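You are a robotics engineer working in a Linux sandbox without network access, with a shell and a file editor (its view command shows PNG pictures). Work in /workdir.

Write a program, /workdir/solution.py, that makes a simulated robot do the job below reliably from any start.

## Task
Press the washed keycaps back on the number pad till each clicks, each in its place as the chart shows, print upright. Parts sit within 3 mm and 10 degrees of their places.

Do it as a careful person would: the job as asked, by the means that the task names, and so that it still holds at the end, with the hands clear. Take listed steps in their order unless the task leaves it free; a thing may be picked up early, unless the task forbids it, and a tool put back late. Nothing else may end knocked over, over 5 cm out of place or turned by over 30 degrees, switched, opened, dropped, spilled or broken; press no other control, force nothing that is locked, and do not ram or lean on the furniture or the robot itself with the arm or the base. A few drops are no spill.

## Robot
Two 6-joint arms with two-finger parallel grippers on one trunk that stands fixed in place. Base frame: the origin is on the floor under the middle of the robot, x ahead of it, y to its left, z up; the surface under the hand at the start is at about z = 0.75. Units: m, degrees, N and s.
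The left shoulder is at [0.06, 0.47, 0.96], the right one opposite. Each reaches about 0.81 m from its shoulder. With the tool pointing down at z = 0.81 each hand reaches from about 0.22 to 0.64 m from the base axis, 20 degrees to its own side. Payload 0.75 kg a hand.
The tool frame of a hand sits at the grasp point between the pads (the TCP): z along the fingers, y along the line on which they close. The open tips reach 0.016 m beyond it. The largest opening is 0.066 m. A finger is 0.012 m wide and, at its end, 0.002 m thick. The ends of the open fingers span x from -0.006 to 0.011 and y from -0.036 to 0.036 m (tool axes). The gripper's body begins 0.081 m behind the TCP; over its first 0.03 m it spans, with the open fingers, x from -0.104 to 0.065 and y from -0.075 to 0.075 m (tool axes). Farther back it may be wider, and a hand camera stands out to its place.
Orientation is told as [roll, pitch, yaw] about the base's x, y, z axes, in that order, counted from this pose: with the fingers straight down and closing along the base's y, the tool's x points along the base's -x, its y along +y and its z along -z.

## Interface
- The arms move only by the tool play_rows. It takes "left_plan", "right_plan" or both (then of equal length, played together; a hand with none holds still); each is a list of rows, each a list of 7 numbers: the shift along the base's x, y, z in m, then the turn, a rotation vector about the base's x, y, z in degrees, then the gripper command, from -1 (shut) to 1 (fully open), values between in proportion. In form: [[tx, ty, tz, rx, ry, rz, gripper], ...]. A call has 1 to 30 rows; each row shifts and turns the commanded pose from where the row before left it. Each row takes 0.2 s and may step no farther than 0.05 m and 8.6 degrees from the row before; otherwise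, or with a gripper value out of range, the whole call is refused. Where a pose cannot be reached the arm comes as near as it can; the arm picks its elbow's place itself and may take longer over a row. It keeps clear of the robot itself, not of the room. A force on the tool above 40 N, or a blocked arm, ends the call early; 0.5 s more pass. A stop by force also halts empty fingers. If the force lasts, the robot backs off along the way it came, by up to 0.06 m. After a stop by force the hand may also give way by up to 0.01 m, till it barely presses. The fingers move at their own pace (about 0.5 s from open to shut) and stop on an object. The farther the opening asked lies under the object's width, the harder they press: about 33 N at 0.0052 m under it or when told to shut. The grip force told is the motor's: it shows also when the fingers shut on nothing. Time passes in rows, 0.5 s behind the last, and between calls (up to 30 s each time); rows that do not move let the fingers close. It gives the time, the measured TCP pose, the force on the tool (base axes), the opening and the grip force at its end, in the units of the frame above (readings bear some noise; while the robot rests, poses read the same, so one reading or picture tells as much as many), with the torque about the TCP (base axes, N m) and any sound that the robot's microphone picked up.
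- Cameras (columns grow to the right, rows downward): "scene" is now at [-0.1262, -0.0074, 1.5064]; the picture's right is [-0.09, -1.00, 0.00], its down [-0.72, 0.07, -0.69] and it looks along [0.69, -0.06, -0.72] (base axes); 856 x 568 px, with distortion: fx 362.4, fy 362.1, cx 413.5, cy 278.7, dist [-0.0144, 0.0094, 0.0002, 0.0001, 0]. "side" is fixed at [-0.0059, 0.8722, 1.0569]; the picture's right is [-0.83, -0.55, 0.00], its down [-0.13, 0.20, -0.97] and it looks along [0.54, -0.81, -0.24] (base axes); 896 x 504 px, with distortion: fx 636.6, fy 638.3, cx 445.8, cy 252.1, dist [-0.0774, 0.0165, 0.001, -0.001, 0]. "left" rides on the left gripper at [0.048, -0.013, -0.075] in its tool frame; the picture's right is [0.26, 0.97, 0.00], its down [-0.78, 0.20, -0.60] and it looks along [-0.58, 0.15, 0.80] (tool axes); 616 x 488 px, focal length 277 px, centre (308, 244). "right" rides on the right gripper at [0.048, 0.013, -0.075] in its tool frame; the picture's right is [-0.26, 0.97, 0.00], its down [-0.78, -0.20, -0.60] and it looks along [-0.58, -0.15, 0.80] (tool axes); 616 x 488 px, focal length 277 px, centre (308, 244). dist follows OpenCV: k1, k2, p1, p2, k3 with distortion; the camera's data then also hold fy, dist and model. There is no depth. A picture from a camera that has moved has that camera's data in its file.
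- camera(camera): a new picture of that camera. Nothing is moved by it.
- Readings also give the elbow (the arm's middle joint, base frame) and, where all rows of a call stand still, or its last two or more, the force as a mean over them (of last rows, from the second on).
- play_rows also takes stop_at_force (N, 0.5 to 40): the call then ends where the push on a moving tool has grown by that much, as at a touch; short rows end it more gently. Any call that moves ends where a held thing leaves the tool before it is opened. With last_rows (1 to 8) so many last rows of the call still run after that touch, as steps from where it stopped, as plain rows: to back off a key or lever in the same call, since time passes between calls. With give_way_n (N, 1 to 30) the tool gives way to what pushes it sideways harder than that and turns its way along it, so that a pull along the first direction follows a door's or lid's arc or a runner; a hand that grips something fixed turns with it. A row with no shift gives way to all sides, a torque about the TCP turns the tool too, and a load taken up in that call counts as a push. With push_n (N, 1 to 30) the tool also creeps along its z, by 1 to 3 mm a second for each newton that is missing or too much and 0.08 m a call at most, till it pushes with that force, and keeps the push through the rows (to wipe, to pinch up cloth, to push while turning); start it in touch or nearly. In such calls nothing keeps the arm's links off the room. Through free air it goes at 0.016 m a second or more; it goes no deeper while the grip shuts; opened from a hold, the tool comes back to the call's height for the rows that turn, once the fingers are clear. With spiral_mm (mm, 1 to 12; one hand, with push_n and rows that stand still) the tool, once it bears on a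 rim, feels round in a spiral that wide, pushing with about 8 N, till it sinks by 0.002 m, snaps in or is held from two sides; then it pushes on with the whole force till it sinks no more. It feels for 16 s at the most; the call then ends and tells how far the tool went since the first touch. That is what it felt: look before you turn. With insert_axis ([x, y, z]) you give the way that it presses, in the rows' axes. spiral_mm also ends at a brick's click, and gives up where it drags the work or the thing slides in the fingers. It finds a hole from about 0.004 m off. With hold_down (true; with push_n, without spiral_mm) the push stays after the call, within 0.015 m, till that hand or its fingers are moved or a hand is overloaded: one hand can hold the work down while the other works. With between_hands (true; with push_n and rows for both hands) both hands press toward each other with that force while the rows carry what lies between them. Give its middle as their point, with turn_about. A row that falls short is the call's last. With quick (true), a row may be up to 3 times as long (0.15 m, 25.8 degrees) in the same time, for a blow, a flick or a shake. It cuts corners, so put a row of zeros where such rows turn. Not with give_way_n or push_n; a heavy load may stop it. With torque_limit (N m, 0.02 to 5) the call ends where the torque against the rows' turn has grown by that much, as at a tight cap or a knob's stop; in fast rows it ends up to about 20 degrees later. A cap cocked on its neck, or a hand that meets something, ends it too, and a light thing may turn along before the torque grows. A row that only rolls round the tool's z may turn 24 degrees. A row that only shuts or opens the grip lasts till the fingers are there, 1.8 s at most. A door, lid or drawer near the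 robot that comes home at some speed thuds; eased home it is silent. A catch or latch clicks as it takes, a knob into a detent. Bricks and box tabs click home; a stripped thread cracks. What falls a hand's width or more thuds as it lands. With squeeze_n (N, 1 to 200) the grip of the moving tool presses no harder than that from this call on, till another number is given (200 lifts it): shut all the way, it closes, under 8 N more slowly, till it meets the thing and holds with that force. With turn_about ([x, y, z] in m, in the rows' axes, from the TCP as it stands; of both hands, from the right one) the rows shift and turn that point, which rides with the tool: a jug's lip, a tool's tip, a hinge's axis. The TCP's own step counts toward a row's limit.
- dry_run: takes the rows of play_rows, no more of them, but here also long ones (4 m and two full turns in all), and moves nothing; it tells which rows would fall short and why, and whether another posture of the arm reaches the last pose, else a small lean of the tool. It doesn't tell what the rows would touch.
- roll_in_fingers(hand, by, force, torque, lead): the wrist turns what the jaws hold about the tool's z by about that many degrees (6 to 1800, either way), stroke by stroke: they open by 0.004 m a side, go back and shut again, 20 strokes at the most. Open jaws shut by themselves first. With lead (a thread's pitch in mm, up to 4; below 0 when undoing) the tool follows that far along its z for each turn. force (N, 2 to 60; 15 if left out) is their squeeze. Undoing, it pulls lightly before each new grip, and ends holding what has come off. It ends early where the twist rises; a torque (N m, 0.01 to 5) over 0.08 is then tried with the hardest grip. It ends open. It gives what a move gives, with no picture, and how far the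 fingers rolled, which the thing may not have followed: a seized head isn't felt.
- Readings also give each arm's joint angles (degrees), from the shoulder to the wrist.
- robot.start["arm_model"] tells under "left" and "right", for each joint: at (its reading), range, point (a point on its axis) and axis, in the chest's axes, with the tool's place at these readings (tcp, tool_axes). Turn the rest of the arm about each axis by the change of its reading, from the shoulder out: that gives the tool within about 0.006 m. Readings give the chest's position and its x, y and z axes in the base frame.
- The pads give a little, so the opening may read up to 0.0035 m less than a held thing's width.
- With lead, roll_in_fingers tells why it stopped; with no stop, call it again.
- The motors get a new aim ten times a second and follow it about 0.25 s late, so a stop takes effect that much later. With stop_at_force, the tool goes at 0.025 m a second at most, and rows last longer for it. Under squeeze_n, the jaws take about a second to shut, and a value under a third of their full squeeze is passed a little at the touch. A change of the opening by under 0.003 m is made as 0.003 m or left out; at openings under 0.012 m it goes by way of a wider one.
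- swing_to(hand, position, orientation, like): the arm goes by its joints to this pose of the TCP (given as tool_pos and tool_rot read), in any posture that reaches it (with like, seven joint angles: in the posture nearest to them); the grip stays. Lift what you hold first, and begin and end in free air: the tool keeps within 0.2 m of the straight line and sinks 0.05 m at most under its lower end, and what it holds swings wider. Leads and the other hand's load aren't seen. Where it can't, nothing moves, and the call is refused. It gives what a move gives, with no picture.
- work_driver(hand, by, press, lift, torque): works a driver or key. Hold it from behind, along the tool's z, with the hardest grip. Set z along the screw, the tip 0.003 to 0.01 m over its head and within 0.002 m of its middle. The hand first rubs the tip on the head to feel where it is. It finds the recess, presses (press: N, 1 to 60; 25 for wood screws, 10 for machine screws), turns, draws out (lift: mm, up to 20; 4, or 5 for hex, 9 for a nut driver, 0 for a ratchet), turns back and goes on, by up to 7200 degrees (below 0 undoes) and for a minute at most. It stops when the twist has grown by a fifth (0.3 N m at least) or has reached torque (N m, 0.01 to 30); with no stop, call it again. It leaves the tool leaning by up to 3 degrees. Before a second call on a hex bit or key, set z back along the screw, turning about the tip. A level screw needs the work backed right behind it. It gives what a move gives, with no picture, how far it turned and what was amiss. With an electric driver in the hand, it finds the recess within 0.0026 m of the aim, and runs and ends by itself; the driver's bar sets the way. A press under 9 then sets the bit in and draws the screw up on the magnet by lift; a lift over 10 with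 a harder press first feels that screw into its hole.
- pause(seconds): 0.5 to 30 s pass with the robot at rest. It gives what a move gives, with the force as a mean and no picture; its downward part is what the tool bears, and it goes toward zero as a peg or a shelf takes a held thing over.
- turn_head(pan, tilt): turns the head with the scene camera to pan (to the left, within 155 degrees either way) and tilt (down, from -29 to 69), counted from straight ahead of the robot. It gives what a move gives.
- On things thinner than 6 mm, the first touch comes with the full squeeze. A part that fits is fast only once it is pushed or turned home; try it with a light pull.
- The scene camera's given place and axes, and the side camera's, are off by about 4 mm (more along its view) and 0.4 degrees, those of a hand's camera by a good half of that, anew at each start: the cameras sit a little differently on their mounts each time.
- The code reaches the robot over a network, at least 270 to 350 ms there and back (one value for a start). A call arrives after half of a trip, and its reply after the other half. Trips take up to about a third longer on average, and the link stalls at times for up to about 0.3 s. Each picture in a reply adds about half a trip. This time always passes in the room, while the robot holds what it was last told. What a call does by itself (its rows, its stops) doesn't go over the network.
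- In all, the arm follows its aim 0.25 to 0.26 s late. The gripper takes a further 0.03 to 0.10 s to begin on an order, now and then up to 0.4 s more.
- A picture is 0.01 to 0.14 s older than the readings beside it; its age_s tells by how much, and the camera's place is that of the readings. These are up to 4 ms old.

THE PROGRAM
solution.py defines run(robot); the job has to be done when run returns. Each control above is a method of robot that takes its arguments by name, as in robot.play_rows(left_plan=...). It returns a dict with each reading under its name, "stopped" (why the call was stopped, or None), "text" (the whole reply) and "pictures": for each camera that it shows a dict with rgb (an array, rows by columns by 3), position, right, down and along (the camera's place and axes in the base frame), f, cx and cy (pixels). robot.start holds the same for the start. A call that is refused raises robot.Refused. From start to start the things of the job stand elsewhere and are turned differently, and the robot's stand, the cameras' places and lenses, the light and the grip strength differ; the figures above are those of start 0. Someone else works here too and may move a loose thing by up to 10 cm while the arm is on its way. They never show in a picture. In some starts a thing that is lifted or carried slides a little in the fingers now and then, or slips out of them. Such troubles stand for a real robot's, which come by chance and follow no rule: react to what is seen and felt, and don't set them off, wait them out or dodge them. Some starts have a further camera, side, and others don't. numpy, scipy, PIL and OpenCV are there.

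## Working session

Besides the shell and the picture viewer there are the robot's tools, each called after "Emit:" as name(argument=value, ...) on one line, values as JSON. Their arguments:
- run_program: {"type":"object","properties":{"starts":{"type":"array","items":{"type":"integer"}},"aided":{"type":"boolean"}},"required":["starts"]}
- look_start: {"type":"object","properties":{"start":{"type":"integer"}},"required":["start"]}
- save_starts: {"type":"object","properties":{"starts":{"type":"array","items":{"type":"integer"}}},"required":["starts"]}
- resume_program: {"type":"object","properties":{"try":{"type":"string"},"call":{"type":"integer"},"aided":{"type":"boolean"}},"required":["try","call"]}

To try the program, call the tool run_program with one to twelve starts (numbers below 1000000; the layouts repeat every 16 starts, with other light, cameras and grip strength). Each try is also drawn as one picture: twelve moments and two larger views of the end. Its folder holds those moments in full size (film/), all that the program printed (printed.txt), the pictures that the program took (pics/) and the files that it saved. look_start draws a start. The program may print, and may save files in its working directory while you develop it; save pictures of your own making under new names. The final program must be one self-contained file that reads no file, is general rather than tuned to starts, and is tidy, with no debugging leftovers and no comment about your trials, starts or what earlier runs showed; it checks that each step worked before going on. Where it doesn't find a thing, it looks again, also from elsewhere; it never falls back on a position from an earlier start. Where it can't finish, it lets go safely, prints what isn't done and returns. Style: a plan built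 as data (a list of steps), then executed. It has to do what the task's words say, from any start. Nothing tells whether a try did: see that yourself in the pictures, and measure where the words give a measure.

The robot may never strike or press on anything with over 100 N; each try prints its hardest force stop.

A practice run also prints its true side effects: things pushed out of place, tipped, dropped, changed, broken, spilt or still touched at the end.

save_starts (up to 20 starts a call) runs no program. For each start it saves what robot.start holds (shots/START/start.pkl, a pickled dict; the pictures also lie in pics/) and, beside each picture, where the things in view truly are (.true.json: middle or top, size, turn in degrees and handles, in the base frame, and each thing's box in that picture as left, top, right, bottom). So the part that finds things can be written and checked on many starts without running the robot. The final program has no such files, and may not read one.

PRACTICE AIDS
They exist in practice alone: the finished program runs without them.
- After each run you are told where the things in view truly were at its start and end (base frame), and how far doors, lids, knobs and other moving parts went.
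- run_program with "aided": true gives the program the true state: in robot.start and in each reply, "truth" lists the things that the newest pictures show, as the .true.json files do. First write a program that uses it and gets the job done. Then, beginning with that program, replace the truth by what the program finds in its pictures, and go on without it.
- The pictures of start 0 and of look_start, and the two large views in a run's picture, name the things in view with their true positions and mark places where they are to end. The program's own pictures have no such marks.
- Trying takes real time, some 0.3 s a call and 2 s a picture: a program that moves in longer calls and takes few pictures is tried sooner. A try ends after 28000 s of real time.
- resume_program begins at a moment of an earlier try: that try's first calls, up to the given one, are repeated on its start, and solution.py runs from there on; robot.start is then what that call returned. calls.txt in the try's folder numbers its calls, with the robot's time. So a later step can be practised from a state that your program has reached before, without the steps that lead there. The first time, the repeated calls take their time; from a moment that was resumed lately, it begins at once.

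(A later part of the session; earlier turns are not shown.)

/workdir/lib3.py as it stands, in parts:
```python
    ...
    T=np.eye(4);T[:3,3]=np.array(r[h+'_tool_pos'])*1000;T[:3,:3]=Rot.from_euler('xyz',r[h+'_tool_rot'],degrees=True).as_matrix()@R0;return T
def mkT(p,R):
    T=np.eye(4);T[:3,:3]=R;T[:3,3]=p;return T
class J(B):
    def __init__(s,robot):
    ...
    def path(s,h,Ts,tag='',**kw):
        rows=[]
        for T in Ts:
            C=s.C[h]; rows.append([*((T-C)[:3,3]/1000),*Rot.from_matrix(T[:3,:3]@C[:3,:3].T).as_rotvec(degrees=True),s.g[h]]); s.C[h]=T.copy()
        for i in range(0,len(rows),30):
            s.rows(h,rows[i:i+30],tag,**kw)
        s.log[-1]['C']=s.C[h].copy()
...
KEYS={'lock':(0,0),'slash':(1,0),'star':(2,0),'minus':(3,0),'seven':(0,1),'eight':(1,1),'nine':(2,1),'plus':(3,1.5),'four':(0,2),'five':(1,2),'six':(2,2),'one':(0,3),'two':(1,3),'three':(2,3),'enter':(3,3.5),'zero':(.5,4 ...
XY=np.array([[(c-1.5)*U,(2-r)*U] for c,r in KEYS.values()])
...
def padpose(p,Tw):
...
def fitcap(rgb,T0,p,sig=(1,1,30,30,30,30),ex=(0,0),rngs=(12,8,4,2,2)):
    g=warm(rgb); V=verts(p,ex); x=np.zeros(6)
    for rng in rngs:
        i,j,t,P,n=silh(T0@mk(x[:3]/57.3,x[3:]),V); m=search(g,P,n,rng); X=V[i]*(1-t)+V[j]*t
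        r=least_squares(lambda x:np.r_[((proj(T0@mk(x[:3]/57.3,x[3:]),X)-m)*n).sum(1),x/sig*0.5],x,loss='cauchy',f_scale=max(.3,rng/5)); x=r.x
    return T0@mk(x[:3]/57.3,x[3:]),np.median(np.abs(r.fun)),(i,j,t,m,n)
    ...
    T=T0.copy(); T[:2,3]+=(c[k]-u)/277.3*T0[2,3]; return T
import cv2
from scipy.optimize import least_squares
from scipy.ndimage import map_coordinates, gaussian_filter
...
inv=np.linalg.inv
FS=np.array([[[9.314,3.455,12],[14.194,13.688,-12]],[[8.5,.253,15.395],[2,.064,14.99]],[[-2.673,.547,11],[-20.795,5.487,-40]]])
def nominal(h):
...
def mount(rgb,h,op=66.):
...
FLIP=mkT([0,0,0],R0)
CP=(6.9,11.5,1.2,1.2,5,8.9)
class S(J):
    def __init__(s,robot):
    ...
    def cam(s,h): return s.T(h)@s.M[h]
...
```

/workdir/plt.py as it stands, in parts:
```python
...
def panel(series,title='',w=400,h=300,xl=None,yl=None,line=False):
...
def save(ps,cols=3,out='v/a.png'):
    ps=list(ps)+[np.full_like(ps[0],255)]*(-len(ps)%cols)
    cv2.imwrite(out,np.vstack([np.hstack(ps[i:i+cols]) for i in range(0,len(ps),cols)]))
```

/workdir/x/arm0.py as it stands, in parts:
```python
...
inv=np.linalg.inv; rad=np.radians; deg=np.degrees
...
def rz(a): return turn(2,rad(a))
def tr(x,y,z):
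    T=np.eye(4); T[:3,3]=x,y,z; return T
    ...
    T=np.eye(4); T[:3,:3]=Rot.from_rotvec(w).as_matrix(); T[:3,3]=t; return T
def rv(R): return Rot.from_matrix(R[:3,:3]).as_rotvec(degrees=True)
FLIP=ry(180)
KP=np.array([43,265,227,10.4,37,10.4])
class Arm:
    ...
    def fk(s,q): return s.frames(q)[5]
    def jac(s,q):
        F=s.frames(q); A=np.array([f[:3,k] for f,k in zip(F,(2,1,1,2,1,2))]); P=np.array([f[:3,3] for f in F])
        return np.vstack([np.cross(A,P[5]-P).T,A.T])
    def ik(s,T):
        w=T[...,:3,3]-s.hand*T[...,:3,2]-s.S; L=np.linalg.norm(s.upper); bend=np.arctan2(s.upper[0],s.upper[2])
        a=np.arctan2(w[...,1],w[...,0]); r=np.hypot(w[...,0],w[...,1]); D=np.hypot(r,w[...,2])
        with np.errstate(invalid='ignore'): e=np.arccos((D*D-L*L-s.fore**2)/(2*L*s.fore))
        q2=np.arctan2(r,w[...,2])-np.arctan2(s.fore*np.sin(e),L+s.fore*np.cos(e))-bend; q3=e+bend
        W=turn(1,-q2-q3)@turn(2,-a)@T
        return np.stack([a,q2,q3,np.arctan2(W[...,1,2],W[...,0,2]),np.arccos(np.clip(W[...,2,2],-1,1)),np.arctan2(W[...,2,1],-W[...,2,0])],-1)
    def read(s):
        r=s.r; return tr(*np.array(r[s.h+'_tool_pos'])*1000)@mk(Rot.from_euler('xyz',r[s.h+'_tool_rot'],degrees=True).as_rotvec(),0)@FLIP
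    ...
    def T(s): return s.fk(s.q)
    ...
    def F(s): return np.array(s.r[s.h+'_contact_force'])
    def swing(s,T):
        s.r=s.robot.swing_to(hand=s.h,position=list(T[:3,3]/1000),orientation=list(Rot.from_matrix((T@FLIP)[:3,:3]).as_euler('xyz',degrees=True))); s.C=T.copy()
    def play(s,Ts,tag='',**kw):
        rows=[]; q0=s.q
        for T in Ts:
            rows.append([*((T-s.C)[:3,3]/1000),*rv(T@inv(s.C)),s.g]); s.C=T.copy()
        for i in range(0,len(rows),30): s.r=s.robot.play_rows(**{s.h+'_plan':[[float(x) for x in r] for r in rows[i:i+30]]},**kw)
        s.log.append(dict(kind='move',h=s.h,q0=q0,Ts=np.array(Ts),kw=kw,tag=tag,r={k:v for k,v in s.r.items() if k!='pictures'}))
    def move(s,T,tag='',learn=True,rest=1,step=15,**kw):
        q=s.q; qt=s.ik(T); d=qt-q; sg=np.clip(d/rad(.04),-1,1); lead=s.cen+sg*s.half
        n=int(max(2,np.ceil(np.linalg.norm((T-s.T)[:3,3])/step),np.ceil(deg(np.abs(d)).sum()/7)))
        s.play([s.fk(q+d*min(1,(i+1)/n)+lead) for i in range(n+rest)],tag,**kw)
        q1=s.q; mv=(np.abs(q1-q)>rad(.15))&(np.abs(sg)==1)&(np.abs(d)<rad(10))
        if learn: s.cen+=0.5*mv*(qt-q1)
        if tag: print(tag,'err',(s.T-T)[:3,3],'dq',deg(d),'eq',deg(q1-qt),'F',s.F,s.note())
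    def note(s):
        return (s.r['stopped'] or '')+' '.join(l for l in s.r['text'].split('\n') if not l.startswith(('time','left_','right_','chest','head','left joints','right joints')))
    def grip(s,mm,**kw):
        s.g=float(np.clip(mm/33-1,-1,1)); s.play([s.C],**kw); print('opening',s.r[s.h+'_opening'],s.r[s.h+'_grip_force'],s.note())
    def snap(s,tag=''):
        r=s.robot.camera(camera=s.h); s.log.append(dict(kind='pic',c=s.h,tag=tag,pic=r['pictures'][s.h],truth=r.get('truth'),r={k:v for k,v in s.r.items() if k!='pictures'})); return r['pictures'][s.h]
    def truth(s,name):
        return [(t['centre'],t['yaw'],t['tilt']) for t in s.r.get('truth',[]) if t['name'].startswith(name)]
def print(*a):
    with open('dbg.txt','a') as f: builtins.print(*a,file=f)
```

```bash
cd /workdir && cat runs/012_start0/dbg.txt | cut -c1-220
```

```text
0 err [-0.56 -1.83  0.02] dq [  -2.01   12.23   -9.32   -0.19   -3.23 -102.34] eq [-0.07  0.16 -0.27 -0.3   0.04 -0.06] F [-2.9  5.3  0. ] 
opening 0.0 23.7 
a err [ 1.25 -0.23 -0.28] dq [  0.09  10.25   6.51   0.31 -16.57   0.06] eq [ 0.11  0.03  0.01 -0.01 -0.31  0.44] F [ 1.1 -1.2  1.6] 
b err [-0.51  1.05 -1.74] dq [-0.11  1.48  0.14  0.01 -1.35 -0.44] eq [ 0.03  0.25 -0.07 -0.    0.22 -0.16] F [-0.5  0.6  1.7] 
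c769 err [-0.98  1.46 -1.65] dq [-0.03  0.11  0.09  0.   -0.6   0.16] eq [ 0.02  0.24 -0.08 -0.01  0.42  0.04] F [-2.  3.  2.] 
c767.5 err [ 0.2  -0.11 -0.44] dq [-0.02 -0.06  0.08  0.01 -0.61 -0.04] eq [ 0.01  0.09 -0.08 -0.01  0.    0.04] F [ 2.9 -3.6 -2.7] 
c766 err [ 0.53 -0.32 -0.38] dq [-0.01  0.09  0.08  0.01 -0.19 -0.04] eq [ 0.03  0.08 -0.08 -0.   -0.1   0.04] F [ 0.8 -0.1  1.5] 
c764.5 err [ 0.74 -0.61  0.59] dq [-0.03  0.1   0.08  0.   -0.09 -0.04] eq [ 0.03 -0.04 -0.06 -0.   -0.11  0.04] F [ 0.9 -1.2  1.7] 
c763 err [ 0.69 -0.38  2.01] dq [-0.03  0.22  0.06  0.   -0.07 -0.04] eq [ 0.04 -0.24 -0.01 -0.    0.04  0.04] F [0.  0.8 8.5] 
q [ -51.9   39.5   89.5   -0.    50.8 -151.9] tau per N [-0.   -0.47 -0.23 -0.   -0.    0.  ]
0 off [-0.02 -0.27 -0.52  0.16 -0.08 -0.14] dq [-0.01  0.07 -0.1  -0.    0.11  0.  ] dp [-0.03 -0.13 -0.13] F [-4.1  4.3  1. ] [-0.12, -0.11, 0.01] 
3 off [-0.02  0.03 -0.34  0.16 -0.08 -0.14] dq [ 0.01  0.03 -0.06  0.    0.02  0.  ] dp [ 0.17 -0.12 -0.05] F [ 0.5  0.7 12.3] [0.18, 0.18, 0.02] 
6 off [-0.02  0.34 -0.17  0.16 -0.07 -0.14] dq [ 0.    0.06 -0.08  0.    0.03  0.  ] dp [ 0.13 -0.16 -0.2 ] F [-2.9  2.5 11.6] [0.02, -0.01, 0.0] 
9 off [-0.02  0.64  0.01  0.16 -0.07 -0.14] dq [ 0.01  0.07 -0.11  0.    0.11  0.  ] dp [ 0.12 -0.05 -0.12] F [-2.8  3.8 13.9] [-0.1, -0.1, -0.01] 
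12 off [-0.02  0.95  0.19  0.16 -0.07 -0.14] dq [ 0.01  0.01  0.02  0.   -0.09  0.  ] dp [ 0.21 -0.08 -0.11] F [ 0.2 -1.1 19.2] [0.19, 0.1, 0.0] 
16 off [-0.02  1.36  0.42  0.16 -0.06 -0.14] dq [ 0.02  0.    0.02  0.01 -0.09  0.  ] dp [ 0.22 -0.01 -0.13] F [ 0.2  1.1 22.6] [0.17, 0.09, 0.0] 
20 off [-0.02  1.76  0.66  0.16 -0.06 -0.14] dq [ 0.    0.01  0.02  0.1  -0.09 -0.1 ] dp [ 0.34  0.04 -0.11] F [ 0.8 -1.7 27.5] [0.19, 0.07, -0.03] 
24 off [-0.02  2.17  0.9   0.16 -0.05 -0.14] dq [ 0.01 -0.02  0.1   0.1  -0.19 -0.1 ] dp [ 0.32  0.14 -0.2 ] F [ 1.2 -0.7 30.2] [0.17, 0.05, -0.01] 
20 off [-0.02  1.76  0.66  0.16 -0.06 -0.14] dq [ 0.02  0.01  0.02  0.01 -0.09  0.  ] dp [ 0.29 -0.   -0.11] F [ 1.8 -1.9 26.5] [0.18, 0.06, 0.02] 
12 off [-0.02  0.95  0.19  0.16 -0.07 -0.14] dq [-0.02  0.1  -0.18  0.09  0.21 -0.1 ] dp [ 0.19 -0.03 -0.12] F [-2.   2.7 17.1] [-0.07, -0.09, 0.01] 
6 off [-0.02  0.34 -0.17  0.16 -0.07 -0.14] dq [-0.02  0.1  -0.18  0.09  0.21 -0.1 ] dp [ 0.19 -0.03 -0.12] F [ 0.5  0.2 12.2] [0.14, 0.09, -0.03] 
0 off [-0.02 -0.27 -0.52  0.16 -0.08 -0.14] dq [-0.03  0.1  -0.2   0.09  0.3  -0.1 ] dp [-0.03 -0.02  0.01] F [-3.8  3.7  1.9] [-0.1, -0.04, -0.03] 
up err [-0.48 -0.31  1.22] dq [ -0.   -11.55  -4.41  -0.09  15.96   0.06] eq [-0.07 -0.24  0.15 -0.   -0.14 -0.06] F [-0.1  0.  -3.5] 
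0 err [ 1.87 -0.83  6.03] dq [  8.73 -29.79  45.94  -9.22 -45.51 -13.57] eq [ 0.25 -0.74 -0.17 -0.78 -0.    0.47] F [ 3.7 -4.1 -0.6] 
opening 0.0 23.7 
a err [ 1.25 -1.77  2.08] dq [  -0.26   20.77    4.79 -126.24  -16.54  127.28] eq [ 0.02 -0.19 -0.29  3.35 -0.04 -2.88] F [0.7 0.8 0.6] 
b err [ 0.76 -0.77  1.35] dq [ -0.02   2.86   0.21 -18.22   2.14  17.83] eq [ 0.04 -0.17 -0.16  1.63 -0.17 -0.73] F [-0.2  0.2  2.1] 
c769 err [-0.84 -1.17  0.1 ] dq [-0.04  0.8   0.12 -3.79  0.69  2.91] eq [-0.16 -0.01 -0.13  1.69 -0.19 -0.91] F [-0.9 -0.3  2. ] 
c767.5 err [ 0.77 -0.49  0.17] dq [ 0.16  0.32  0.11 -2.65  0.45  1.88] eq [ 0.1   0.07 -0.06  0.25  0.26  0.82] F [-0.5 -1.3  1.9] 
c766 err [-0.07 -0.26  0.69] dq [-0.1   0.24  0.04 -1.15  0.01  0.09] eq [ 0.06 -0.12 -0.    1.55 -0.01 -0.59] F [-1.   2.3  7.9] 
c764.5 err [ 0.46 -0.89  2.05] dq [-0.06  0.44 -0.02 -2.39  0.28  1.44] eq [-0.24 -0.34 -0.07 -1.61 -0.38  2.26] F [-7.5  7.6 14.6] 
q [ -43.51   21.88  135.43 -157.6     7.89  -15.7 ] tau per N [-0.   -0.38 -0.22 -0.    0.1   0.  ]
0 off [-0.15 -0.19 -0.45  0.55  0.   -0.14] dq [ 0.17  0.    0.    2.1   0.11 -1.6 ] dp [-0.02  0.08  0.  ] F [-4.7  3.5  6.4] [0.04, 0.03, 0.05] 
3 off [-0.15  0.06 -0.29  0.61 -0.44 -0.14] dq [-0.09 -0.   -0.2   0.3  -0.5   0.2 ] dp [-0.   -0.13 -0.11] F [-4.1  4.9 11.3] [-0.15, -0.04, 0.04] 
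6 off [-0.15  0.31 -0.13  0.68 -0.89 -0.14] dq [-0.03 -0.01 -0.2   1.   -0.49 -0.5 ] dp [ 0.09 -0.03 -0.05] F [-1.5  1.4 10.4] [-0.07, 0.0, -0.04] 
9 off [-0.15  0.56  0.04  0.75 -1.33 -0.14] dq [ 0.   -0.01 -0.21  1.8  -0.5  -1.2 ] dp [-0.03 -0.08 -0.1 ] F [-2.5  1.7 14. ] [-0.16, -0.06, 0.01] 
12 off [-0.15  0.8   0.2   0.81 -1.78 -0.14] dq [-0.14 -0.08 -0.42  1.7  -1.19 -1.  ] dp [ 0.   -0.    0.04] F [-3.2  1.4 17.9] [-0.22, -0.08, 0.01] 
16 off [-0.15  1.14  0.42  0.9  -2.37 -0.14] dq [-0.21 -0.07 -0.47  0.8  -1.31 -0.1 ] dp [ 0.14 -0.09  0.02] F [-0.1 -2.3 19.7] [-0.19, -0.17, -0.07] 
20 off [-0.15  1.47  0.64  0.99 -2.97 -0.14] dq [-0.04 -0.08 -0.59  5.   -1.49 -4.1 ] dp [-0.02 -0.07 -0.01] F [ 0.9 -5.2 20.3] [-0.31, -0.14, 0.06] 
24 off [-0.15  1.8   0.85  1.08 -3.56 -0.14] dq [-0.13 -0.08 -0.67  4.2  -1.7  -3.  ] dp [ 0.04 -0.16 -0.04] F [ 2.  -6.3 22.5] [-0.32, -0.16, -0.04] 
20 off [-0.15  1.47  0.64  0.99 -2.97 -0.14] dq [-0.21 -0.09 -0.71  3.6  -1.89 -2.5 ] dp [-0.01 -0.13 -0.04] F [ 1.5 -5.8 19.6] [-0.2, -0.14, -0.05] 
12 off [-0.15  0.8   0.2   0.81 -1.78 -0.14] dq [-0.11 -0.09 -0.62  4.7  -1.59 -3.8 ] dp [-0.16 -0.2  -0.  ] F [-1.6 -1.8 16. ] [0.06, 0.01, 0.06] 
6 off [-0.15  0.31 -0.13  0.68 -0.89 -0.14] dq [-0.08 -0.02 -0.32  1.8  -0.8  -0.7 ] dp [-0.09 -0.21 -0.13] F [-1.4  0.8 12.7] [0.17, 0.07, 0.0] 
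0 off [-0.15 -0.19 -0.45  0.55  0.   -0.14] dq [-0.04  0.01 -0.3   1.4  -0.39 -0.8 ] dp [ 0.49 -0.9   0.32] F [0.3 0.  0.9] [0.14, 0.01, 0.02] 
up err [2.32 0.28 4.  ] dq [   0.27  -21.     -2.66  144.73    9.63 -146.7 ] eq [ 0.26 -0.43 -0.36  0.36  0.49  0.3 ] F [-0.2 -0.6 -5.1] 
```

```bash
cd /workdir && python3 - <<'E'
s=open('lib3.py').read()
a=s.index("U=19.05"); b=s.index("import cv2\nfrom scipy.optimize"); c=s.index("FS=np.array"); d=s.index("def rv(R)")
t=s[a:b]+"def mkT(p,R):\n    T=np.eye(4);T[:3,:3]=R;T[:3,3]=p;return T\n"+s[c:d]+"CP=(6.9,11.5,1.2,1.2,5,8.9)\n"
open('x/vis0.py','w').write(t)
E
cat > x/exp.py <<'E'
def T_of(r,name):
    t=[t for t in r['truth'] if t['name'].startswith(name)][0]; return tr(*np.array(t['centre'])*1000)@rz(t['yaw'])
def press(b,F,q=None,rows=4,name='two',**kw):
    q=b.q if q is None else q; Jm=b.jac(q); Jm[:3]/=1000; off=b.cen-Jm[2]*F/np.array([43,265,227,10.4,80,10.4]); off[1]+=b.half[1]
    b.play([b.fk(q+off)]*rows,**kw); print('press',F,'dp',(b.T-b.fk(q))[:3,3],'F',b.F,b.r[b.h+'_opening'],b.truth(name),b.note())
def seepad(b,M,pad,tag='pad'):
    p=b.snap(tag); cam=b.T@M; Tp,n,rms=padpose(dict(rgb=p['rgb'],position=cam[:3,3]/1000,right=cam[:3,0],down=cam[:3,1],along=cam[:3,2]),pad); pad=cam@Tp
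    print('   pad',n,round(rms,2),pad[:3,3],rv(pad)); return pad
E
cat > body.py <<'E'
def run(robot):
  h='left'; b=Arm(robot,h); M=mount(robot.start['pictures'][h]['rgb'],h)
  try:
    b.swing(tr(330,250,950)@FLIP); b.grip(32)
    name='two'; cap=T_of(robot.start,name)@tr(0,0,6); G=rz(90)@FLIP@tr(-3.7,0,8.5-15.2)
    b.move(tr(0,0,90)@cap@G,'0'); b.move(tr(0,0,28)@cap@G,'hover')
    for dz in(14,14,None):
        p=b.snap('cap'); T0=inv(b.T@M)@cap; Tc,e,_=fitcap(p['rgb'],T0,CP,sig=(.3,.3,30,30,30,30),rngs=(12,8,4,2,2) if dz else (4,3,2,2)); assert e<0.25 and np.linalg.norm((Tc-T0)[:3,3])<10; cap=b.T@M@Tc; print('cap',cap[:3,3],rv(cap),e)
        if dz: b.move(tr(0,0,dz)@cap@G,'near')
    b.move(cap@G,'down'); b.move(cap@G,'down')
    def held(tag,I):
        p=b.snap(tag); Tc,e,_=fitcap(p['rgb'],inv(M)@I,CP,sig=(.05,.05,1,3,3,.1),rngs=(4,3,2,2)); I=M@Tc; print(tag,'in hand',I[:3,3],rv(G@I),round(e,2),b.truth(name)); return I
    I=held('open',inv(b.T)@cap)
    b.grip(0,squeeze_n=7); b.grip(0,squeeze_n=25); I[1,3]=0; held('shut',I)
    b.move(tr(0,0,50)@b.T,'lift'); held('lifted',I)
    seat=tr(*XY[list(KEYS).index(name)],0); pad=T_of(robot.start,'number')@tr(0,-4,13.8)
    b.move(tr(0,0,90)@pad@seat@inv(I),'over'); b.snap('x'); pad=T_of(b.r,'number')@tr(0,-4,13.8)
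    b.move(tr(0,0,60)@pad@seat@inv(I),'over'); b.snap('x'); pad=T_of(b.r,'number')@tr(0,-4,13.8); b.move(tr(0,0,40)@pad@seat@inv(I),'over')
    for z in(24,20,19,18):
        pad=seepad(b,M,pad); rel=inv(pad@seat)@b.T@I; print('   REL',rel[:3,3],rv(rel),b.truth(name),b.truth('number'))
        b.move(pad@seat@tr(0,0,z)@inv(I),'to %d'%z)
    pad=seepad(b,M,pad); rel=inv(pad@seat)@b.T@I; print('   REL',rel[:3,3],rv(rel),b.truth(name))
    pickle.dump(dict(C=b.C,cen=b.cen,I=I,pad=pad,M=M,g=b.g,n=len(b.log)),open('state.pkl','wb'))
    for z in(16,14,12):
        b.move(pad@seat@tr(0,0,z)@inv(I),'to %d'%z,learn=False); rel=inv(pad@seat)@b.T@I; print('   REL',rel[:3,3],rv(rel),b.truth(name))
    for F in(2,5,8,11,14,18,22): press(b,F)
    b.snap('pressed'); press(b,0); b.grip(26); b.move(tr(0,0,25)@b.T,'up'); b.snap('after'); print(b.truth(name))
  finally: pickle.dump(b.log,open('log.pkl','wb'))
E
cat x/arm0.py x/vis0.py x/exp.py body.py > solution.py
```

```text
(no output)
```

Emit:
run_program(starts=[0], aided=true)

```text
start 0: the program ran to its end; ended at 67 s after 47 calls; force stops 0; side effects: none; picture: runs/013_start0/film.png
truly, at the start (base frame, m): number pad middle [0.454, 0.139, 0.758], turned -14.0 degrees; lock keycap middle [0.465, 0.353, 0.76], turned -102.0 degrees; slash keycap middle [0.386, -0.116, 0.76], turned -88.0 degrees; star keycap middle [0.523, 0.482, 0.76], turned -101.0 degrees; minus keycap middle [0.445, -0.112, 0.76], turned -17.0 degrees; seven keycap middle [0.386, -0.179, 0.76], turned -97.0 degrees; eight keycap middle [0.506, -0.235, 0.76], turned -77.0 degrees; nine keycap middle [0.404, 0.414, 0.76], turned 168.0 degrees; plus keycap middle [0.522, 0.411, 0.76], turned -104.0 degrees; four keycap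 middle [0.443, -0.175, 0.76], turned -86.0 degrees; five keycap middle [0.468, 0.484, 0.76], turned -96.0 degrees; six keycap middle [0.448, -0.238, 0.76], turned 4.0 degrees; one keycap middle [0.5, -0.172, 0.76], turned -65.0 degrees; two keycap middle [0.408, 0.481, 0.76], turned -68.0 degrees; three keycap middle [0.467, 0.417, 0.76], turned -177.0 degrees; enter keycap middle [0.523, 0.351, 0.76], turned -75.0 degrees
truly, at the end (base frame, m): number pad middle [0.454, 0.138, 0.758], turned -13.0 degrees; lock keycap middle [0.465, 0.353, 0.76], turned -102.0 degrees; slash keycap middle [0.386, -0.116, 0.76], turned -88.0 degrees; star keycap middle [0.523, 0.482, 0.76], turned -101.0 degrees; minus keycap middle [0.445, -0.112, 0.76], turned -17.0 degrees; seven keycap middle [0.386, -0.179, 0.76], turned -97.0 degrees; eight keycap middle [0.506, -0.235, 0.76], turned -77.0 degrees; nine keycap middle [0.404, 0.414, 0.76], turned 168.0 degrees; plus keycap middle [0.522, 0.411, 0.76], turned -104.0 degrees; four keycap middle [0.443, -0.175, 0.76], turned -86.0 degrees; five keycap middle [0.468, 0.484, 0.76], turned -96.0 degrees; six keycap middle [0.448, -0.238, 0.76], turned 4.0 degrees; one keycap middle [0.5, -0.172, 0.76], turned -65.0 degrees; two keycap middle [0.439, 0.118, 0.778], turned -13.0 degrees; three keycap middle [0.467, 0.417, 0.76], turned -177.0 degrees; enter keycap middle [0.523, 0.351, 0.76], turned -75.0 degrees
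```

```bash
cd /workdir && cat runs/013_start0/dbg.txt | cut -c1-220
```

```text
mount left [-0.02  0.17 -0.27 -0.11  2.17  0.71] 0.13
opening 0.032 0.1 
0 err [1.87 0.86 0.51] dq [ 41.22   7.4    7.39   0.1  -16.22  18.82] eq [ 0.12  0.19 -0.4   0.02  0.12  0.48] F [0.1 0.  1. ] 
hover err [ 0.8  -1.36  0.36] dq [ -0.12   8.09   3.29  -0.02 -11.3   -0.48] eq [-0.23  0.1  -0.28 -0.    0.3  -0.42] F [1.6 0.2 1.9] 
cap [407.83 480.61 766.74] [ -4.49   3.09 -68.36] 0.10859919938264245
near err [-0.04  0.77  0.72] dq [ 1.11  4.25 -3.47 -2.25  3.99  3.35] eq [ 0.19 -0.11 -0.   -0.15  0.11  0.35] F [-5.2 -0.7  1.5] 
cap [408.3  480.43 767.03] [ -4.48   3.12 -68.31] 0.12132775163639284
near err [ 0.14 -0.08  0.28] dq [-0.23  0.13 -0.13  0.18  0.01 -0.47] eq [-0.06 -0.05  0.01  0.12 -0.02 -0.23] F [-4.4 -0.2  2. ] 
cap [408.23 480.54 766.91] [ -4.47   3.14 -68.12] 0.10835982933595849
down err [-1.61 -0.09 -0.76] dq [ 0.08  2.14  0.18 -0.19 -2.27  0.17] eq [-0.08 -0.03  0.29  0.19 -0.15  0.03] F [ 0.7 -0.3  2.6] 
down err [1.25 0.24 1.16] dq [ 0.08  0.03 -0.29 -0.19  0.15 -0.03] eq [ 0.04  0.03 -0.39 -0.    0.47 -0.07] F [-4.2 -0.4  0.9] 
open in hand [4.42 0.34 7.95] [ 0.1  -0.02 -0.37] 0.15 [([0.408, 0.481, 0.76], -68.0, 0)]
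opening 0.017 9.3 
opening 0.0167 22.5 
shut in hand [ 4.91 -0.03  7.92] [ 0.1  -0.02 -0.14] 0.26 [([0.408, 0.481, 0.761], -68.0, 2)]
lift err [0.44 0.29 1.85] dq [-0.   -7.01 -1.25  0.31  8.25 -0.47] eq [ 0.   -0.35  0.08  0.09 -0.05  0.17] F [-0.3  0.7 -3.7] 
lifted in hand [ 5.21 -0.22  7.07] [ 0.1  -0.02 -0.81] 0.31 [([0.409, 0.482, 0.812], -68.0, 2)]
over err [-1.12 -0.2  -3.13] dq [ -45.47   19.46  -43.61    2.09   19.48 -101.18] eq [-0.14  0.44 -0.17  0.11  0.24  0.18] F [-5.7  4.7 -0.2] 
over err [-1.07  0.78 -4.13] dq [ 0.14  1.79  2.2  -0.11 -4.5  -0.18] eq [ 0.05  0.37  0.16 -0.19 -0.11 -0.12] F [ 0.7 -1.2  1.6] 
over err [-0.62  0.05 -1.47] dq [-0.05  1.33  0.82  0.19 -2.58  0.13] eq [-0.15  0.06  0.19  0.31 -0.21  0.17] F [ 1.  -1.2  2.3] 
   pad 9 0.34 [452.75 137.87 771.99] [  0.43   1.42 -14.56]
   REL [-0.46 -2.59 38.17] [ 0.01 -1.56  0.11] [([0.438, 0.115, 0.805], -14.0, 6)] [([0.454, 0.139, 0.758], -14.0, 0)]
to 24 err [-0.01  0.85  0.22] dq [ 0.56  2.04 -0.88 -0.81  0.22  1.02] eq [ 0.21 -0.02  0.   -0.4   0.19 -0.02] F [-4.2  3.7  0.9] 
   pad 9 0.37 [453.   137.76 771.99] [  0.38   1.68 -14.48]
   REL [-0.65  0.81 24.15] [-0.17  0.07  0.32] [([0.439, 0.119, 0.79], -13.0, 5)] [([0.454, 0.139, 0.758], -14.0, 0)]
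to 20 err [ 2.34 -1.67 -0.78] dq [-0.12  0.57 -0.21  0.19 -0.34  0.12] eq [-0.12  0.43 -0.67  0.43 -0.04 -0.02] F [-2.3  1.8  1. ] 
   pad 9 0.38 [453.37 138.18 771.78] [  0.62   1.61 -14.5 ]
   REL [ 2.51 -1.42 19.59] [-0.03 -0.4  -0.26] [([0.441, 0.116, 0.786], -14.0, 5)] [([0.454, 0.139, 0.758], -14.0, 0)]
to 19 err [-1.48  0.98 -1.79] dq [ 0.07 -0.25  0.6  -0.17  0.02 -0.11] eq [ 0.06  0.13  0.15 -0.25  0.15  0.01] F [ 6.8 -7.1 -2.6] 
   pad 10 0.51 [453.56 137.42 771.99] [  0.52   1.26 -14.58]
   REL [-1.92  1.22 16.98] [0.04 0.85 0.24] [([0.437, 0.119, 0.783], -13.0, 5)] [([0.454, 0.139, 0.758], -14.0, 0)]
to 18 err [-0.64  0.89 -1.02] dq [-0.16 -0.2   0.16  0.38 -0.74 -0.09] eq [ 0.12  0.04  0.15 -0.26  0.03  0.09] F [ 4.4 -5.1 -2. ] 
   pad 10 0.55 [453.19 137.64 772.03] [  0.57   1.34 -14.55]
   REL [-0.47  0.57 16.93] [-0.15  0.21  0.11] [([0.439, 0.119, 0.783], -14.0, 5)]
to 16 err [ 1.45 -0.19  1.09] dq [-0.13  0.14 -0.07  0.25 -0.18 -0.12] eq [ 0.11 -0.16  0.06 -0.06 -0.32 -0.08] F [-4.7  3.7  1.3] 
   REL [ 1.49  0.16 17.14] [-0.24 -0.34  0.21] [([0.44, 0.117, 0.783], -13.0, 5)]
to 14 err [ 0.89 -0.31  1.78] dq [-0.11  0.34  0.01  0.06  0.07  0.08] eq [-0.01 -0.22  0.04  0.14 -0.14 -0.08] F [ 1.6 -1.   1.8] 
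   REL [ 0.94 -0.07 15.81] [-0.04 -0.34  0.01] [([0.44, 0.118, 0.782], -14.0, 5)]
to 12 err [ 0.6  -0.19  1.45] dq [ 0.01  0.41  0.02 -0.14 -0.11  0.08] eq [ 0.01 -0.23  0.14  0.04 -0.2  -0.08] F [ 0.5 -0.2  3.8] 
   REL [ 0.63 -0.04 13.47] [-0.1  -0.28  0.07] [([0.439, 0.118, 0.78], -14.0, 5)]
press 2 dp [ 0.22  0.07 -0.21] F [ 0.3 -0.7  6.4] 0.0167 [([0.439, 0.118, 0.78], -14.0, 5)] 
press 5 dp [ 0.01  0.15 -0.1 ] F [-0.5  1.3  7.6] 0.0167 [([0.439, 0.118, 0.779], -14.0, 5)] 
press 8 dp [-0.05  0.05 -0.63] F [-2.2  2.7 10.7] 0.0167 [([0.439, 0.118, 0.779], -13.0, 5)] 
press 11 dp [-0.12 -0.01 -0.83] F [-1.7  1.4 15.4] 0.0167 [([0.439, 0.118, 0.778], -13.0, 4)] heard: snap
press 14 dp [ 0.21  0.11 -0.35] F [ 1.   1.  18.2] 0.0167 [([0.439, 0.118, 0.778], -13.0, 2)] 
press 18 dp [ 0.14 -0.05 -0.28] F [-3.6  3.9 20.5] 0.0167 [([0.439, 0.118, 0.778], -13.0, 2)] 
press 22 dp [ 0.07  0.37 -0.19] F [-3.9  3.3 25. ] 0.0167 [([0.439, 0.118, 0.778], -13.0, 2)] 
press 0 dp [-0.27 -0.15  0.29] F [-5.5  4.1  4.1] 0.0167 [([0.439, 0.118, 0.778], -14.0, 1)] 
opening 0.0265 0.0 
up err [ 0.67 -0.35  0.79] dq [ 0.   -2.36 -0.77  0.02  3.13 -0.06] eq [-0.01  0.08 -0.33  0.07  0.26  0.06] F [ 2.5 -3.8 -2.8] 
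[([0.439, 0.118, 0.778], -13.0, 0)]
```

```bash
cd /workdir && python3 - <<'E'
import pickle,numpy as np
S=pickle.load(open('runs/013_start0/state.pkl','rb')); L=pickle.load(open('runs/013_start0/log.pkl','rb'))
print(S['n'],[(i+2,l['tag'],l['r']['time']) for i,l in enumerate(L)][S['n']-4:S['n']+1])
print([l['r']['text'] for l in L if 'snap' in l['r']['text']][0][:200]); print([k for k in [l['r'] for l in L if 'snap' in l['r']['text']][0]])
st=pickle.load(open('shots/0/start.pkl','rb'))
pre='START=%r\n'%({'arm_model':st['arm_model'],'chest position':st['chest position']})+'ST={%s}\n'%','.join('%r:np.array(%r)'%(k,np.asarray(v).tolist()) for k,v in S.items())
open('x/pre.py','w').write(pre)
E
sed -n 28,36p runs/013_start0/calls.txt
cat > body.py <<'E'
def run(robot):
  h='left'; b=Arm(robot,h,START); b.C=ST['C']; b.cen=ST['cen']; b.g=-1.; I=ST['I']; pad=ST['pad']; M=ST['M']; name='two'; seat=tr(*XY[list(KEYS).index(name)],0)
  try:
    rel=lambda:inv(pad@seat)@b.T@I
    for dx,dy in((0,0),(1.5,0),(-1.5,0),(0,1.5),(0,-1.5),(3,0),(-3,0),(0,3),(0,-3),(4.5,0),(0,4.5),(2,2),(-2,-2)):
        at=lambda z:pad@seat@tr(dx+.5,dy,z)@inv(I)
        b.move(at(24)); b.move(at(20),rest=3); b.move(at(18),rest=3); r0=rel()
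        b.move(at(12),rest=3,learn=False); r1=rel(); F1=b.F[2]
        q=b.q; Jm=b.jac(q); Jm[:3]/=1000; off=b.cen-Jm[2]*2/KP; off[1]+=b.half[1]; b.play([b.fk(q+off)]*5)
        print((dx,dy),r0[:3,3],r1[:3,3],F1,rel()[:3,3],b.F,b.truth(name),b.truth('number'),b.note())
        if 'snap' in b.note(): break
        b.move(tr(0,0,10)@b.T,learn=False)
  finally: pickle.dump(b.log,open('log.pkl','wb'))
E
cat x/arm0.py x/vis0.py x/exp.py x/pre.py body.py > solution.py
```

```text
30 [(28, 'to 19', 42.4), (29, 'pad', 42.4), (30, 'to 18', 44.4), (31, 'pad', 44.4), (32, 'to 16', 46.4)]
time: 55.9
left_tool_pos: [0.4414, 0.1257, 0.7918]
left_tool_rot: [1.2, -0.1, 76.0]
left_contact_force: [-1.7, 1.4, 15.4]
left_mean force: [-0.89, 0.77, 14.08]
left_moment: [-0.06, 0.02, -0.06]
left_o
['stopped', 'text', 'time', 'left_tool_pos', 'left_tool_rot', 'left_contact_force', 'left_mean force', 'left_moment', 'left_opening', 'left_grip_force', 'left_joint angles', 'left_elbow', 'right_tool_pos', 'right_tool_rot', 'right_contact_force', 'right_mean force', 'right_moment', 'right_opening', 'right_grip_force', 'right_joint angles', 'right_elbow', "left joints allow a turn about the tool's z of", 'chest position', 'chest axes', 'head pan, tilt', 'heard', 'truth']
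28 40.8 s camera
29 42.4 s play_rows
30 42.8 s camera
31 44.4 s play_rows
32 44.7 s camera
33 46.4 s play_rows
34 47.8 s play_rows
35 49.3 s play_rows
36 50.9 s play_rows
```

Emit:
resume_program(try="013_start0", call=31, aided=true)

```text
start 0: the program ran to its end; ended at 179 s after 78 calls; force stops 0; side effects: pad two is still touched; picture: runs/014_start0/film.png
truly, at the start (base frame, m): number pad middle [0.454, 0.139, 0.758], turned -14.0 degrees; lock keycap middle [0.465, 0.353, 0.76], turned -102.0 degrees; slash keycap middle [0.386, -0.116, 0.76], turned -88.0 degrees; star keycap middle [0.523, 0.482, 0.76], turned -101.0 degrees; minus keycap middle [0.445, -0.112, 0.76], turned -17.0 degrees; seven keycap middle [0.386, -0.179, 0.76], turned -97.0 degrees; eight keycap middle [0.506, -0.235, 0.76], turned -77.0 degrees; nine keycap middle [0.404, 0.414, 0.76], turned 168.0 degrees; plus keycap middle [0.522, 0.411, 0.76], turned -104.0 degrees; four keycap middle [0.443, -0.175, 0.76], turned -86.0 degrees; five keycap middle [0.468, 0.484, 0.76], turned -96.0 degrees; six keycap middle [0.448, -0.238, 0.76], turned 4.0 degrees; one keycap middle [0.5, -0.172, 0.76], turned -65.0 degrees; two keycap middle [0.408, 0.481, 0.76], turned -68.0 degrees; three keycap middle [0.467, 0.417, 0.76], turned -177.0 degrees; enter keycap middle [0.523, 0.351, 0.76], turned -75.0 degrees
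truly, at the end (base frame, m): number pad middle [0.454, 0.137, 0.758], turned -13.0 degrees; lock keycap middle [0.465, 0.353, 0.76], turned -102.0 degrees; slash keycap middle [0.386, -0.116, 0.76], turned -88.0 degrees; star keycap middle [0.523, 0.482, 0.76], turned -101.0 degrees; minus keycap middle [0.445, -0.112, 0.76], turned -17.0 degrees; seven keycap middle [0.386, -0.179, 0.76], turned -97.0 degrees; eight keycap middle [0.506, -0.235, 0.76], turned -77.0 degrees; nine keycap middle [0.404, 0.414, 0.76], turned 168.0 degrees; plus keycap middle [0.522, 0.411, 0.76], turned -104.0 degrees; four keycap middle [0.443, -0.175, 0.76], turned -86.0 degrees; five keycap middle [0.468, 0.484, 0.76], turned -96.0 degrees; six keycap middle [0.448, -0.238, 0.76], turned 4.0 degrees; one keycap middle [0.5, -0.172, 0.76], turned -65.0 degrees; two keycap middle [0.436, 0.117, 0.792], turned -13.0 degrees; three keycap middle [0.467, 0.417, 0.76], turned -177.0 degrees; enter keycap middle [0.523, 0.351, 0.76], turned -75.0 degrees
```

```bash
cd /workdir && cat runs/014_start0/dbg.txt | cut -c1-260
```

```text
(0, 0) [ 2.14 -0.08 19.31] [ 0.61  0.23 13.32] 5.7 [ 0.55  0.23 13.23] [ 0.  -0.1  5.4] [([0.439, 0.118, 0.78], -13.0, 5)] [([0.454, 0.138, 0.758], -13.0, 0)] 
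(1.5, 0) [ 1.82  0.2  18.52] [ 0.43  0.14 13.33] 5.5 [ 0.48  0.18 13.27] [-2.3  1.5  5.3] [([0.439, 0.118, 0.78], -14.0, 5)] [([0.454, 0.138, 0.758], -13.0, 0)] 
(-1.5, 0) [-1.12  0.19 19.04] [ 0.09  0.45 13.93] 2.0 [ 0.32  0.3  13.42] [ 1.4 -0.7  3.6] [([0.439, 0.118, 0.78], -13.0, 5)] [([0.454, 0.138, 0.758], -14.0, 0)] 
(0, 1.5) [-0.89  3.49 16.5 ] [ 0.78 -0.61 15.05] 5.2 [ 0.82 -0.63 14.94] [-4.3  3.   6.2] [([0.439, 0.117, 0.781], -14.0, 4)] [([0.454, 0.139, 0.758], -14.0, 0)] 
(0, -1.5) [ 0.81 -1.22 16.57] [ 1.08 -1.15 14.6 ] 4.3 [ 1.01 -1.17 13.45] [-2.7  2.8  3. ] [([0.439, 0.117, 0.78], -13.0, 4)] [([0.454, 0.137, 0.758], -13.0, 0)] 
(3, 0) [ 3.57  0.42 17.45] [ 3.64  0.65 16.02] 10.5 [ 3.56  0.34 16.04] [-1.5  0.9  7. ] [([0.442, 0.117, 0.782], -13.0, 4)] [([0.454, 0.137, 0.758], -13.0, 0)] 
(-3, 0) [-1.99 -0.84 18.7 ] [-1.38 -0.26 15.66] 10.6 [-1.42 -0.36 15.73] [-3.   3.5  4.7] [([0.437, 0.118, 0.782], -13.0, 4)] [([0.454, 0.137, 0.758], -13.0, 0)] 
(0, 3) [-0.7   3.12 18.07] [-0.23  2.97 15.93] 9.9 [-0.23  2.9  15.94] [-1.6  1.8  6.4] [([0.439, 0.121, 0.782], -14.0, 4)] [([0.454, 0.137, 0.758], -13.0, 0)] 
(0, -3) [-0.08 -4.15 17.94] [ 1.86 -4.46 15.78] 3.1 [ 2.18 -4.58 15.65] [-0.5  0.8  5.1] [([0.44, 0.113, 0.782], -14.0, 4)] [([0.454, 0.137, 0.758], -13.0, 0)] 
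(4.5, 0) [ 3.54 -1.79 17.39] [ 3.21 -1.44 15.88] 10.0 [ 3.19 -1.4  15.85] [-0.4  1.5  6. ] [([0.442, 0.116, 0.782], -13.0, 4)] [([0.454, 0.137, 0.758], -13.0, 0)] 
(0, 4.5) [ 0.75  3.79 18.99] [ 1.64  3.65 16.11] 9.9 [ 1.55  3.45 16.19] [0.3 0.6 5.7] [([0.441, 0.121, 0.782], -13.0, 4)] [([0.454, 0.137, 0.758], -13.0, 0)] 
(2, 2) [ 3.98  1.14 19.39] [ 3.25  1.68 16.01] 10.2 [ 2.99  1.7  16.04] [-4.   3.3  4.1] [([0.442, 0.119, 0.782], -13.0, 4)] [([0.454, 0.137, 0.758], -13.0, 0)] 
(-2, -2) [-2.87 -2.13 17.38] [-2.07 -1.92 15.52] 7.5 [-2.07 -1.98 15.47] [-4.3  3.1  2.8] [([0.436, 0.116, 0.782], -13.0, 4)] [([0.454, 0.137, 0.758], -13.0, 0)] 
```

```bash
cd /workdir && cat > body.py <<'E'
def run(robot):
  h='left'; b=Arm(robot,h); rng=np.random.default_rng(1)
  try:
    b.swing(tr(330,250,950)@FLIP)
    for P,yaw in(((480,130,850),60),((380,380,830),100)):
        b.move(tr(*P)@rz(yaw)@FLIP); q0=b.q; c=q0+b.cen
        for k in range(70):
            kind=k%7
            if kind in(0,3): c=q0+b.cen+rad(rng.uniform(-1,1,6)*[1,2,1.5,1.5,1.5,1.5])
            elif kind in(1,4,5): c=c+rad(rng.uniform(-1,1,6)*[.25,.5,.4,.4,.4,.4])
            b.play([b.fk(c)]*int(rng.choice([1,2,4])),str(kind))
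  finally: pickle.dump(b.log,open('log.pkl','wb'))
E
cat x/arm0.py body.py > solution.py
```

```text
(no output)
```

Emit:
run_program(starts=[0], aided=true)

```text
start 0: the program ran to its end; ended at 196 s after 143 calls; force stops 0; side effects: none; picture: runs/015_start0/film.png
truly, at the start (base frame, m): number pad middle [0.454, 0.139, 0.758], turned -14.0 degrees; lock keycap middle [0.465, 0.353, 0.76], turned -102.0 degrees; slash keycap middle [0.386, -0.116, 0.76], turned -88.0 degrees; star keycap middle [0.523, 0.482, 0.76], turned -101.0 degrees; minus keycap middle [0.445, -0.112, 0.76], turned -17.0 degrees; seven keycap middle [0.386, -0.179, 0.76], turned -97.0 degrees; eight keycap middle [0.506, -0.235, 0.76], turned -77.0 degrees; nine keycap middle [0.404, 0.414, 0.76], turned 168.0 degrees; plus keycap middle [0.522, 0.411, 0.76], turned -104.0 degrees; four keycap middle [0.443, -0.175, 0.76], turned -86.0 degrees; five keycap middle [0.468, 0.484, 0.76], turned -96.0 degrees; six keycap middle [0.448, -0.238, 0.76], turned 4.0 degrees; one keycap middle [0.5, -0.172, 0.76], turned -65.0 degrees; two keycap middle [0.408, 0.481, 0.76], turned -68.0 degrees; three keycap middle [0.467, 0.417, 0.76], turned -177.0 degrees; enter keycap middle [0.523, 0.351, 0.76], turned -75.0 degrees
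truly, at the end (base frame, m): number pad middle [0.528, 0.142, 0.758], turned -15.0 degrees; lock keycap middle [0.465, 0.353, 0.76], turned -102.0 degrees; slash keycap middle [0.386, -0.116, 0.76], turned -88.0 degrees; star keycap middle [0.523, 0.482, 0.76], turned -101.0 degrees; minus keycap middle [0.445, -0.112, 0.76], turned -17.0 degrees; seven keycap middle [0.386, -0.179, 0.76], turned -97.0 degrees; eight keycap middle [0.506, -0.235, 0.76], turned -77.0 degrees; nine keycap middle [0.404, 0.414, 0.76], turned 168.0 degrees; plus keycap middle [0.522, 0.411, 0.76], turned -104.0 degrees; four keycap middle [0.443, -0.175, 0.76], turned -86.0 degrees; five keycap middle [0.468, 0.484, 0.76], turned -96.0 degrees; six keycap middle [0.448, -0.238, 0.76], turned 4.0 degrees; one keycap middle [0.5, -0.172, 0.76], turned -65.0 degrees; two keycap middle [0.408, 0.481, 0.76], turned -68.0 degrees; three keycap middle [0.467, 0.417, 0.76], turned -177.0 degrees; enter keycap middle [0.523, 0.351, 0.76], turned -75.0 degrees
```

```bash
cd /workdir && cat > sysid.py <<'E'
import sys; sys.path.insert(0,'x')
from arm0 import *
import builtins,plt; print=builtins.print
st=pickle.load(open('shots/0/start.pkl','rb')); a=Arm(None,'left',st)
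L=pickle.load(open('runs/015_start0/log.pkl','rb'))
D=[]
for l in L:
    if l['tag']=='' : continue
    a.r=l['r']; D.append((deg(a.ik(l['Ts'][-1])),deg(l['q0']),deg(a.q),len(l['Ts']),int(l['tag'])))
C,Q0,Q1,N,K=map(np.array,zip(*D))
plt.save([plt.panel([((C-Q0)[s,i],(Q1-Q0)[s,i]) for s in (np.arange(140)<70,np.arange(140)>=70)],'q%d moved vs cmd-q0'%(i+1),w=520,h=420) for i in range(6)])
E
python3 sysid.py
```

```text
(no output)
```

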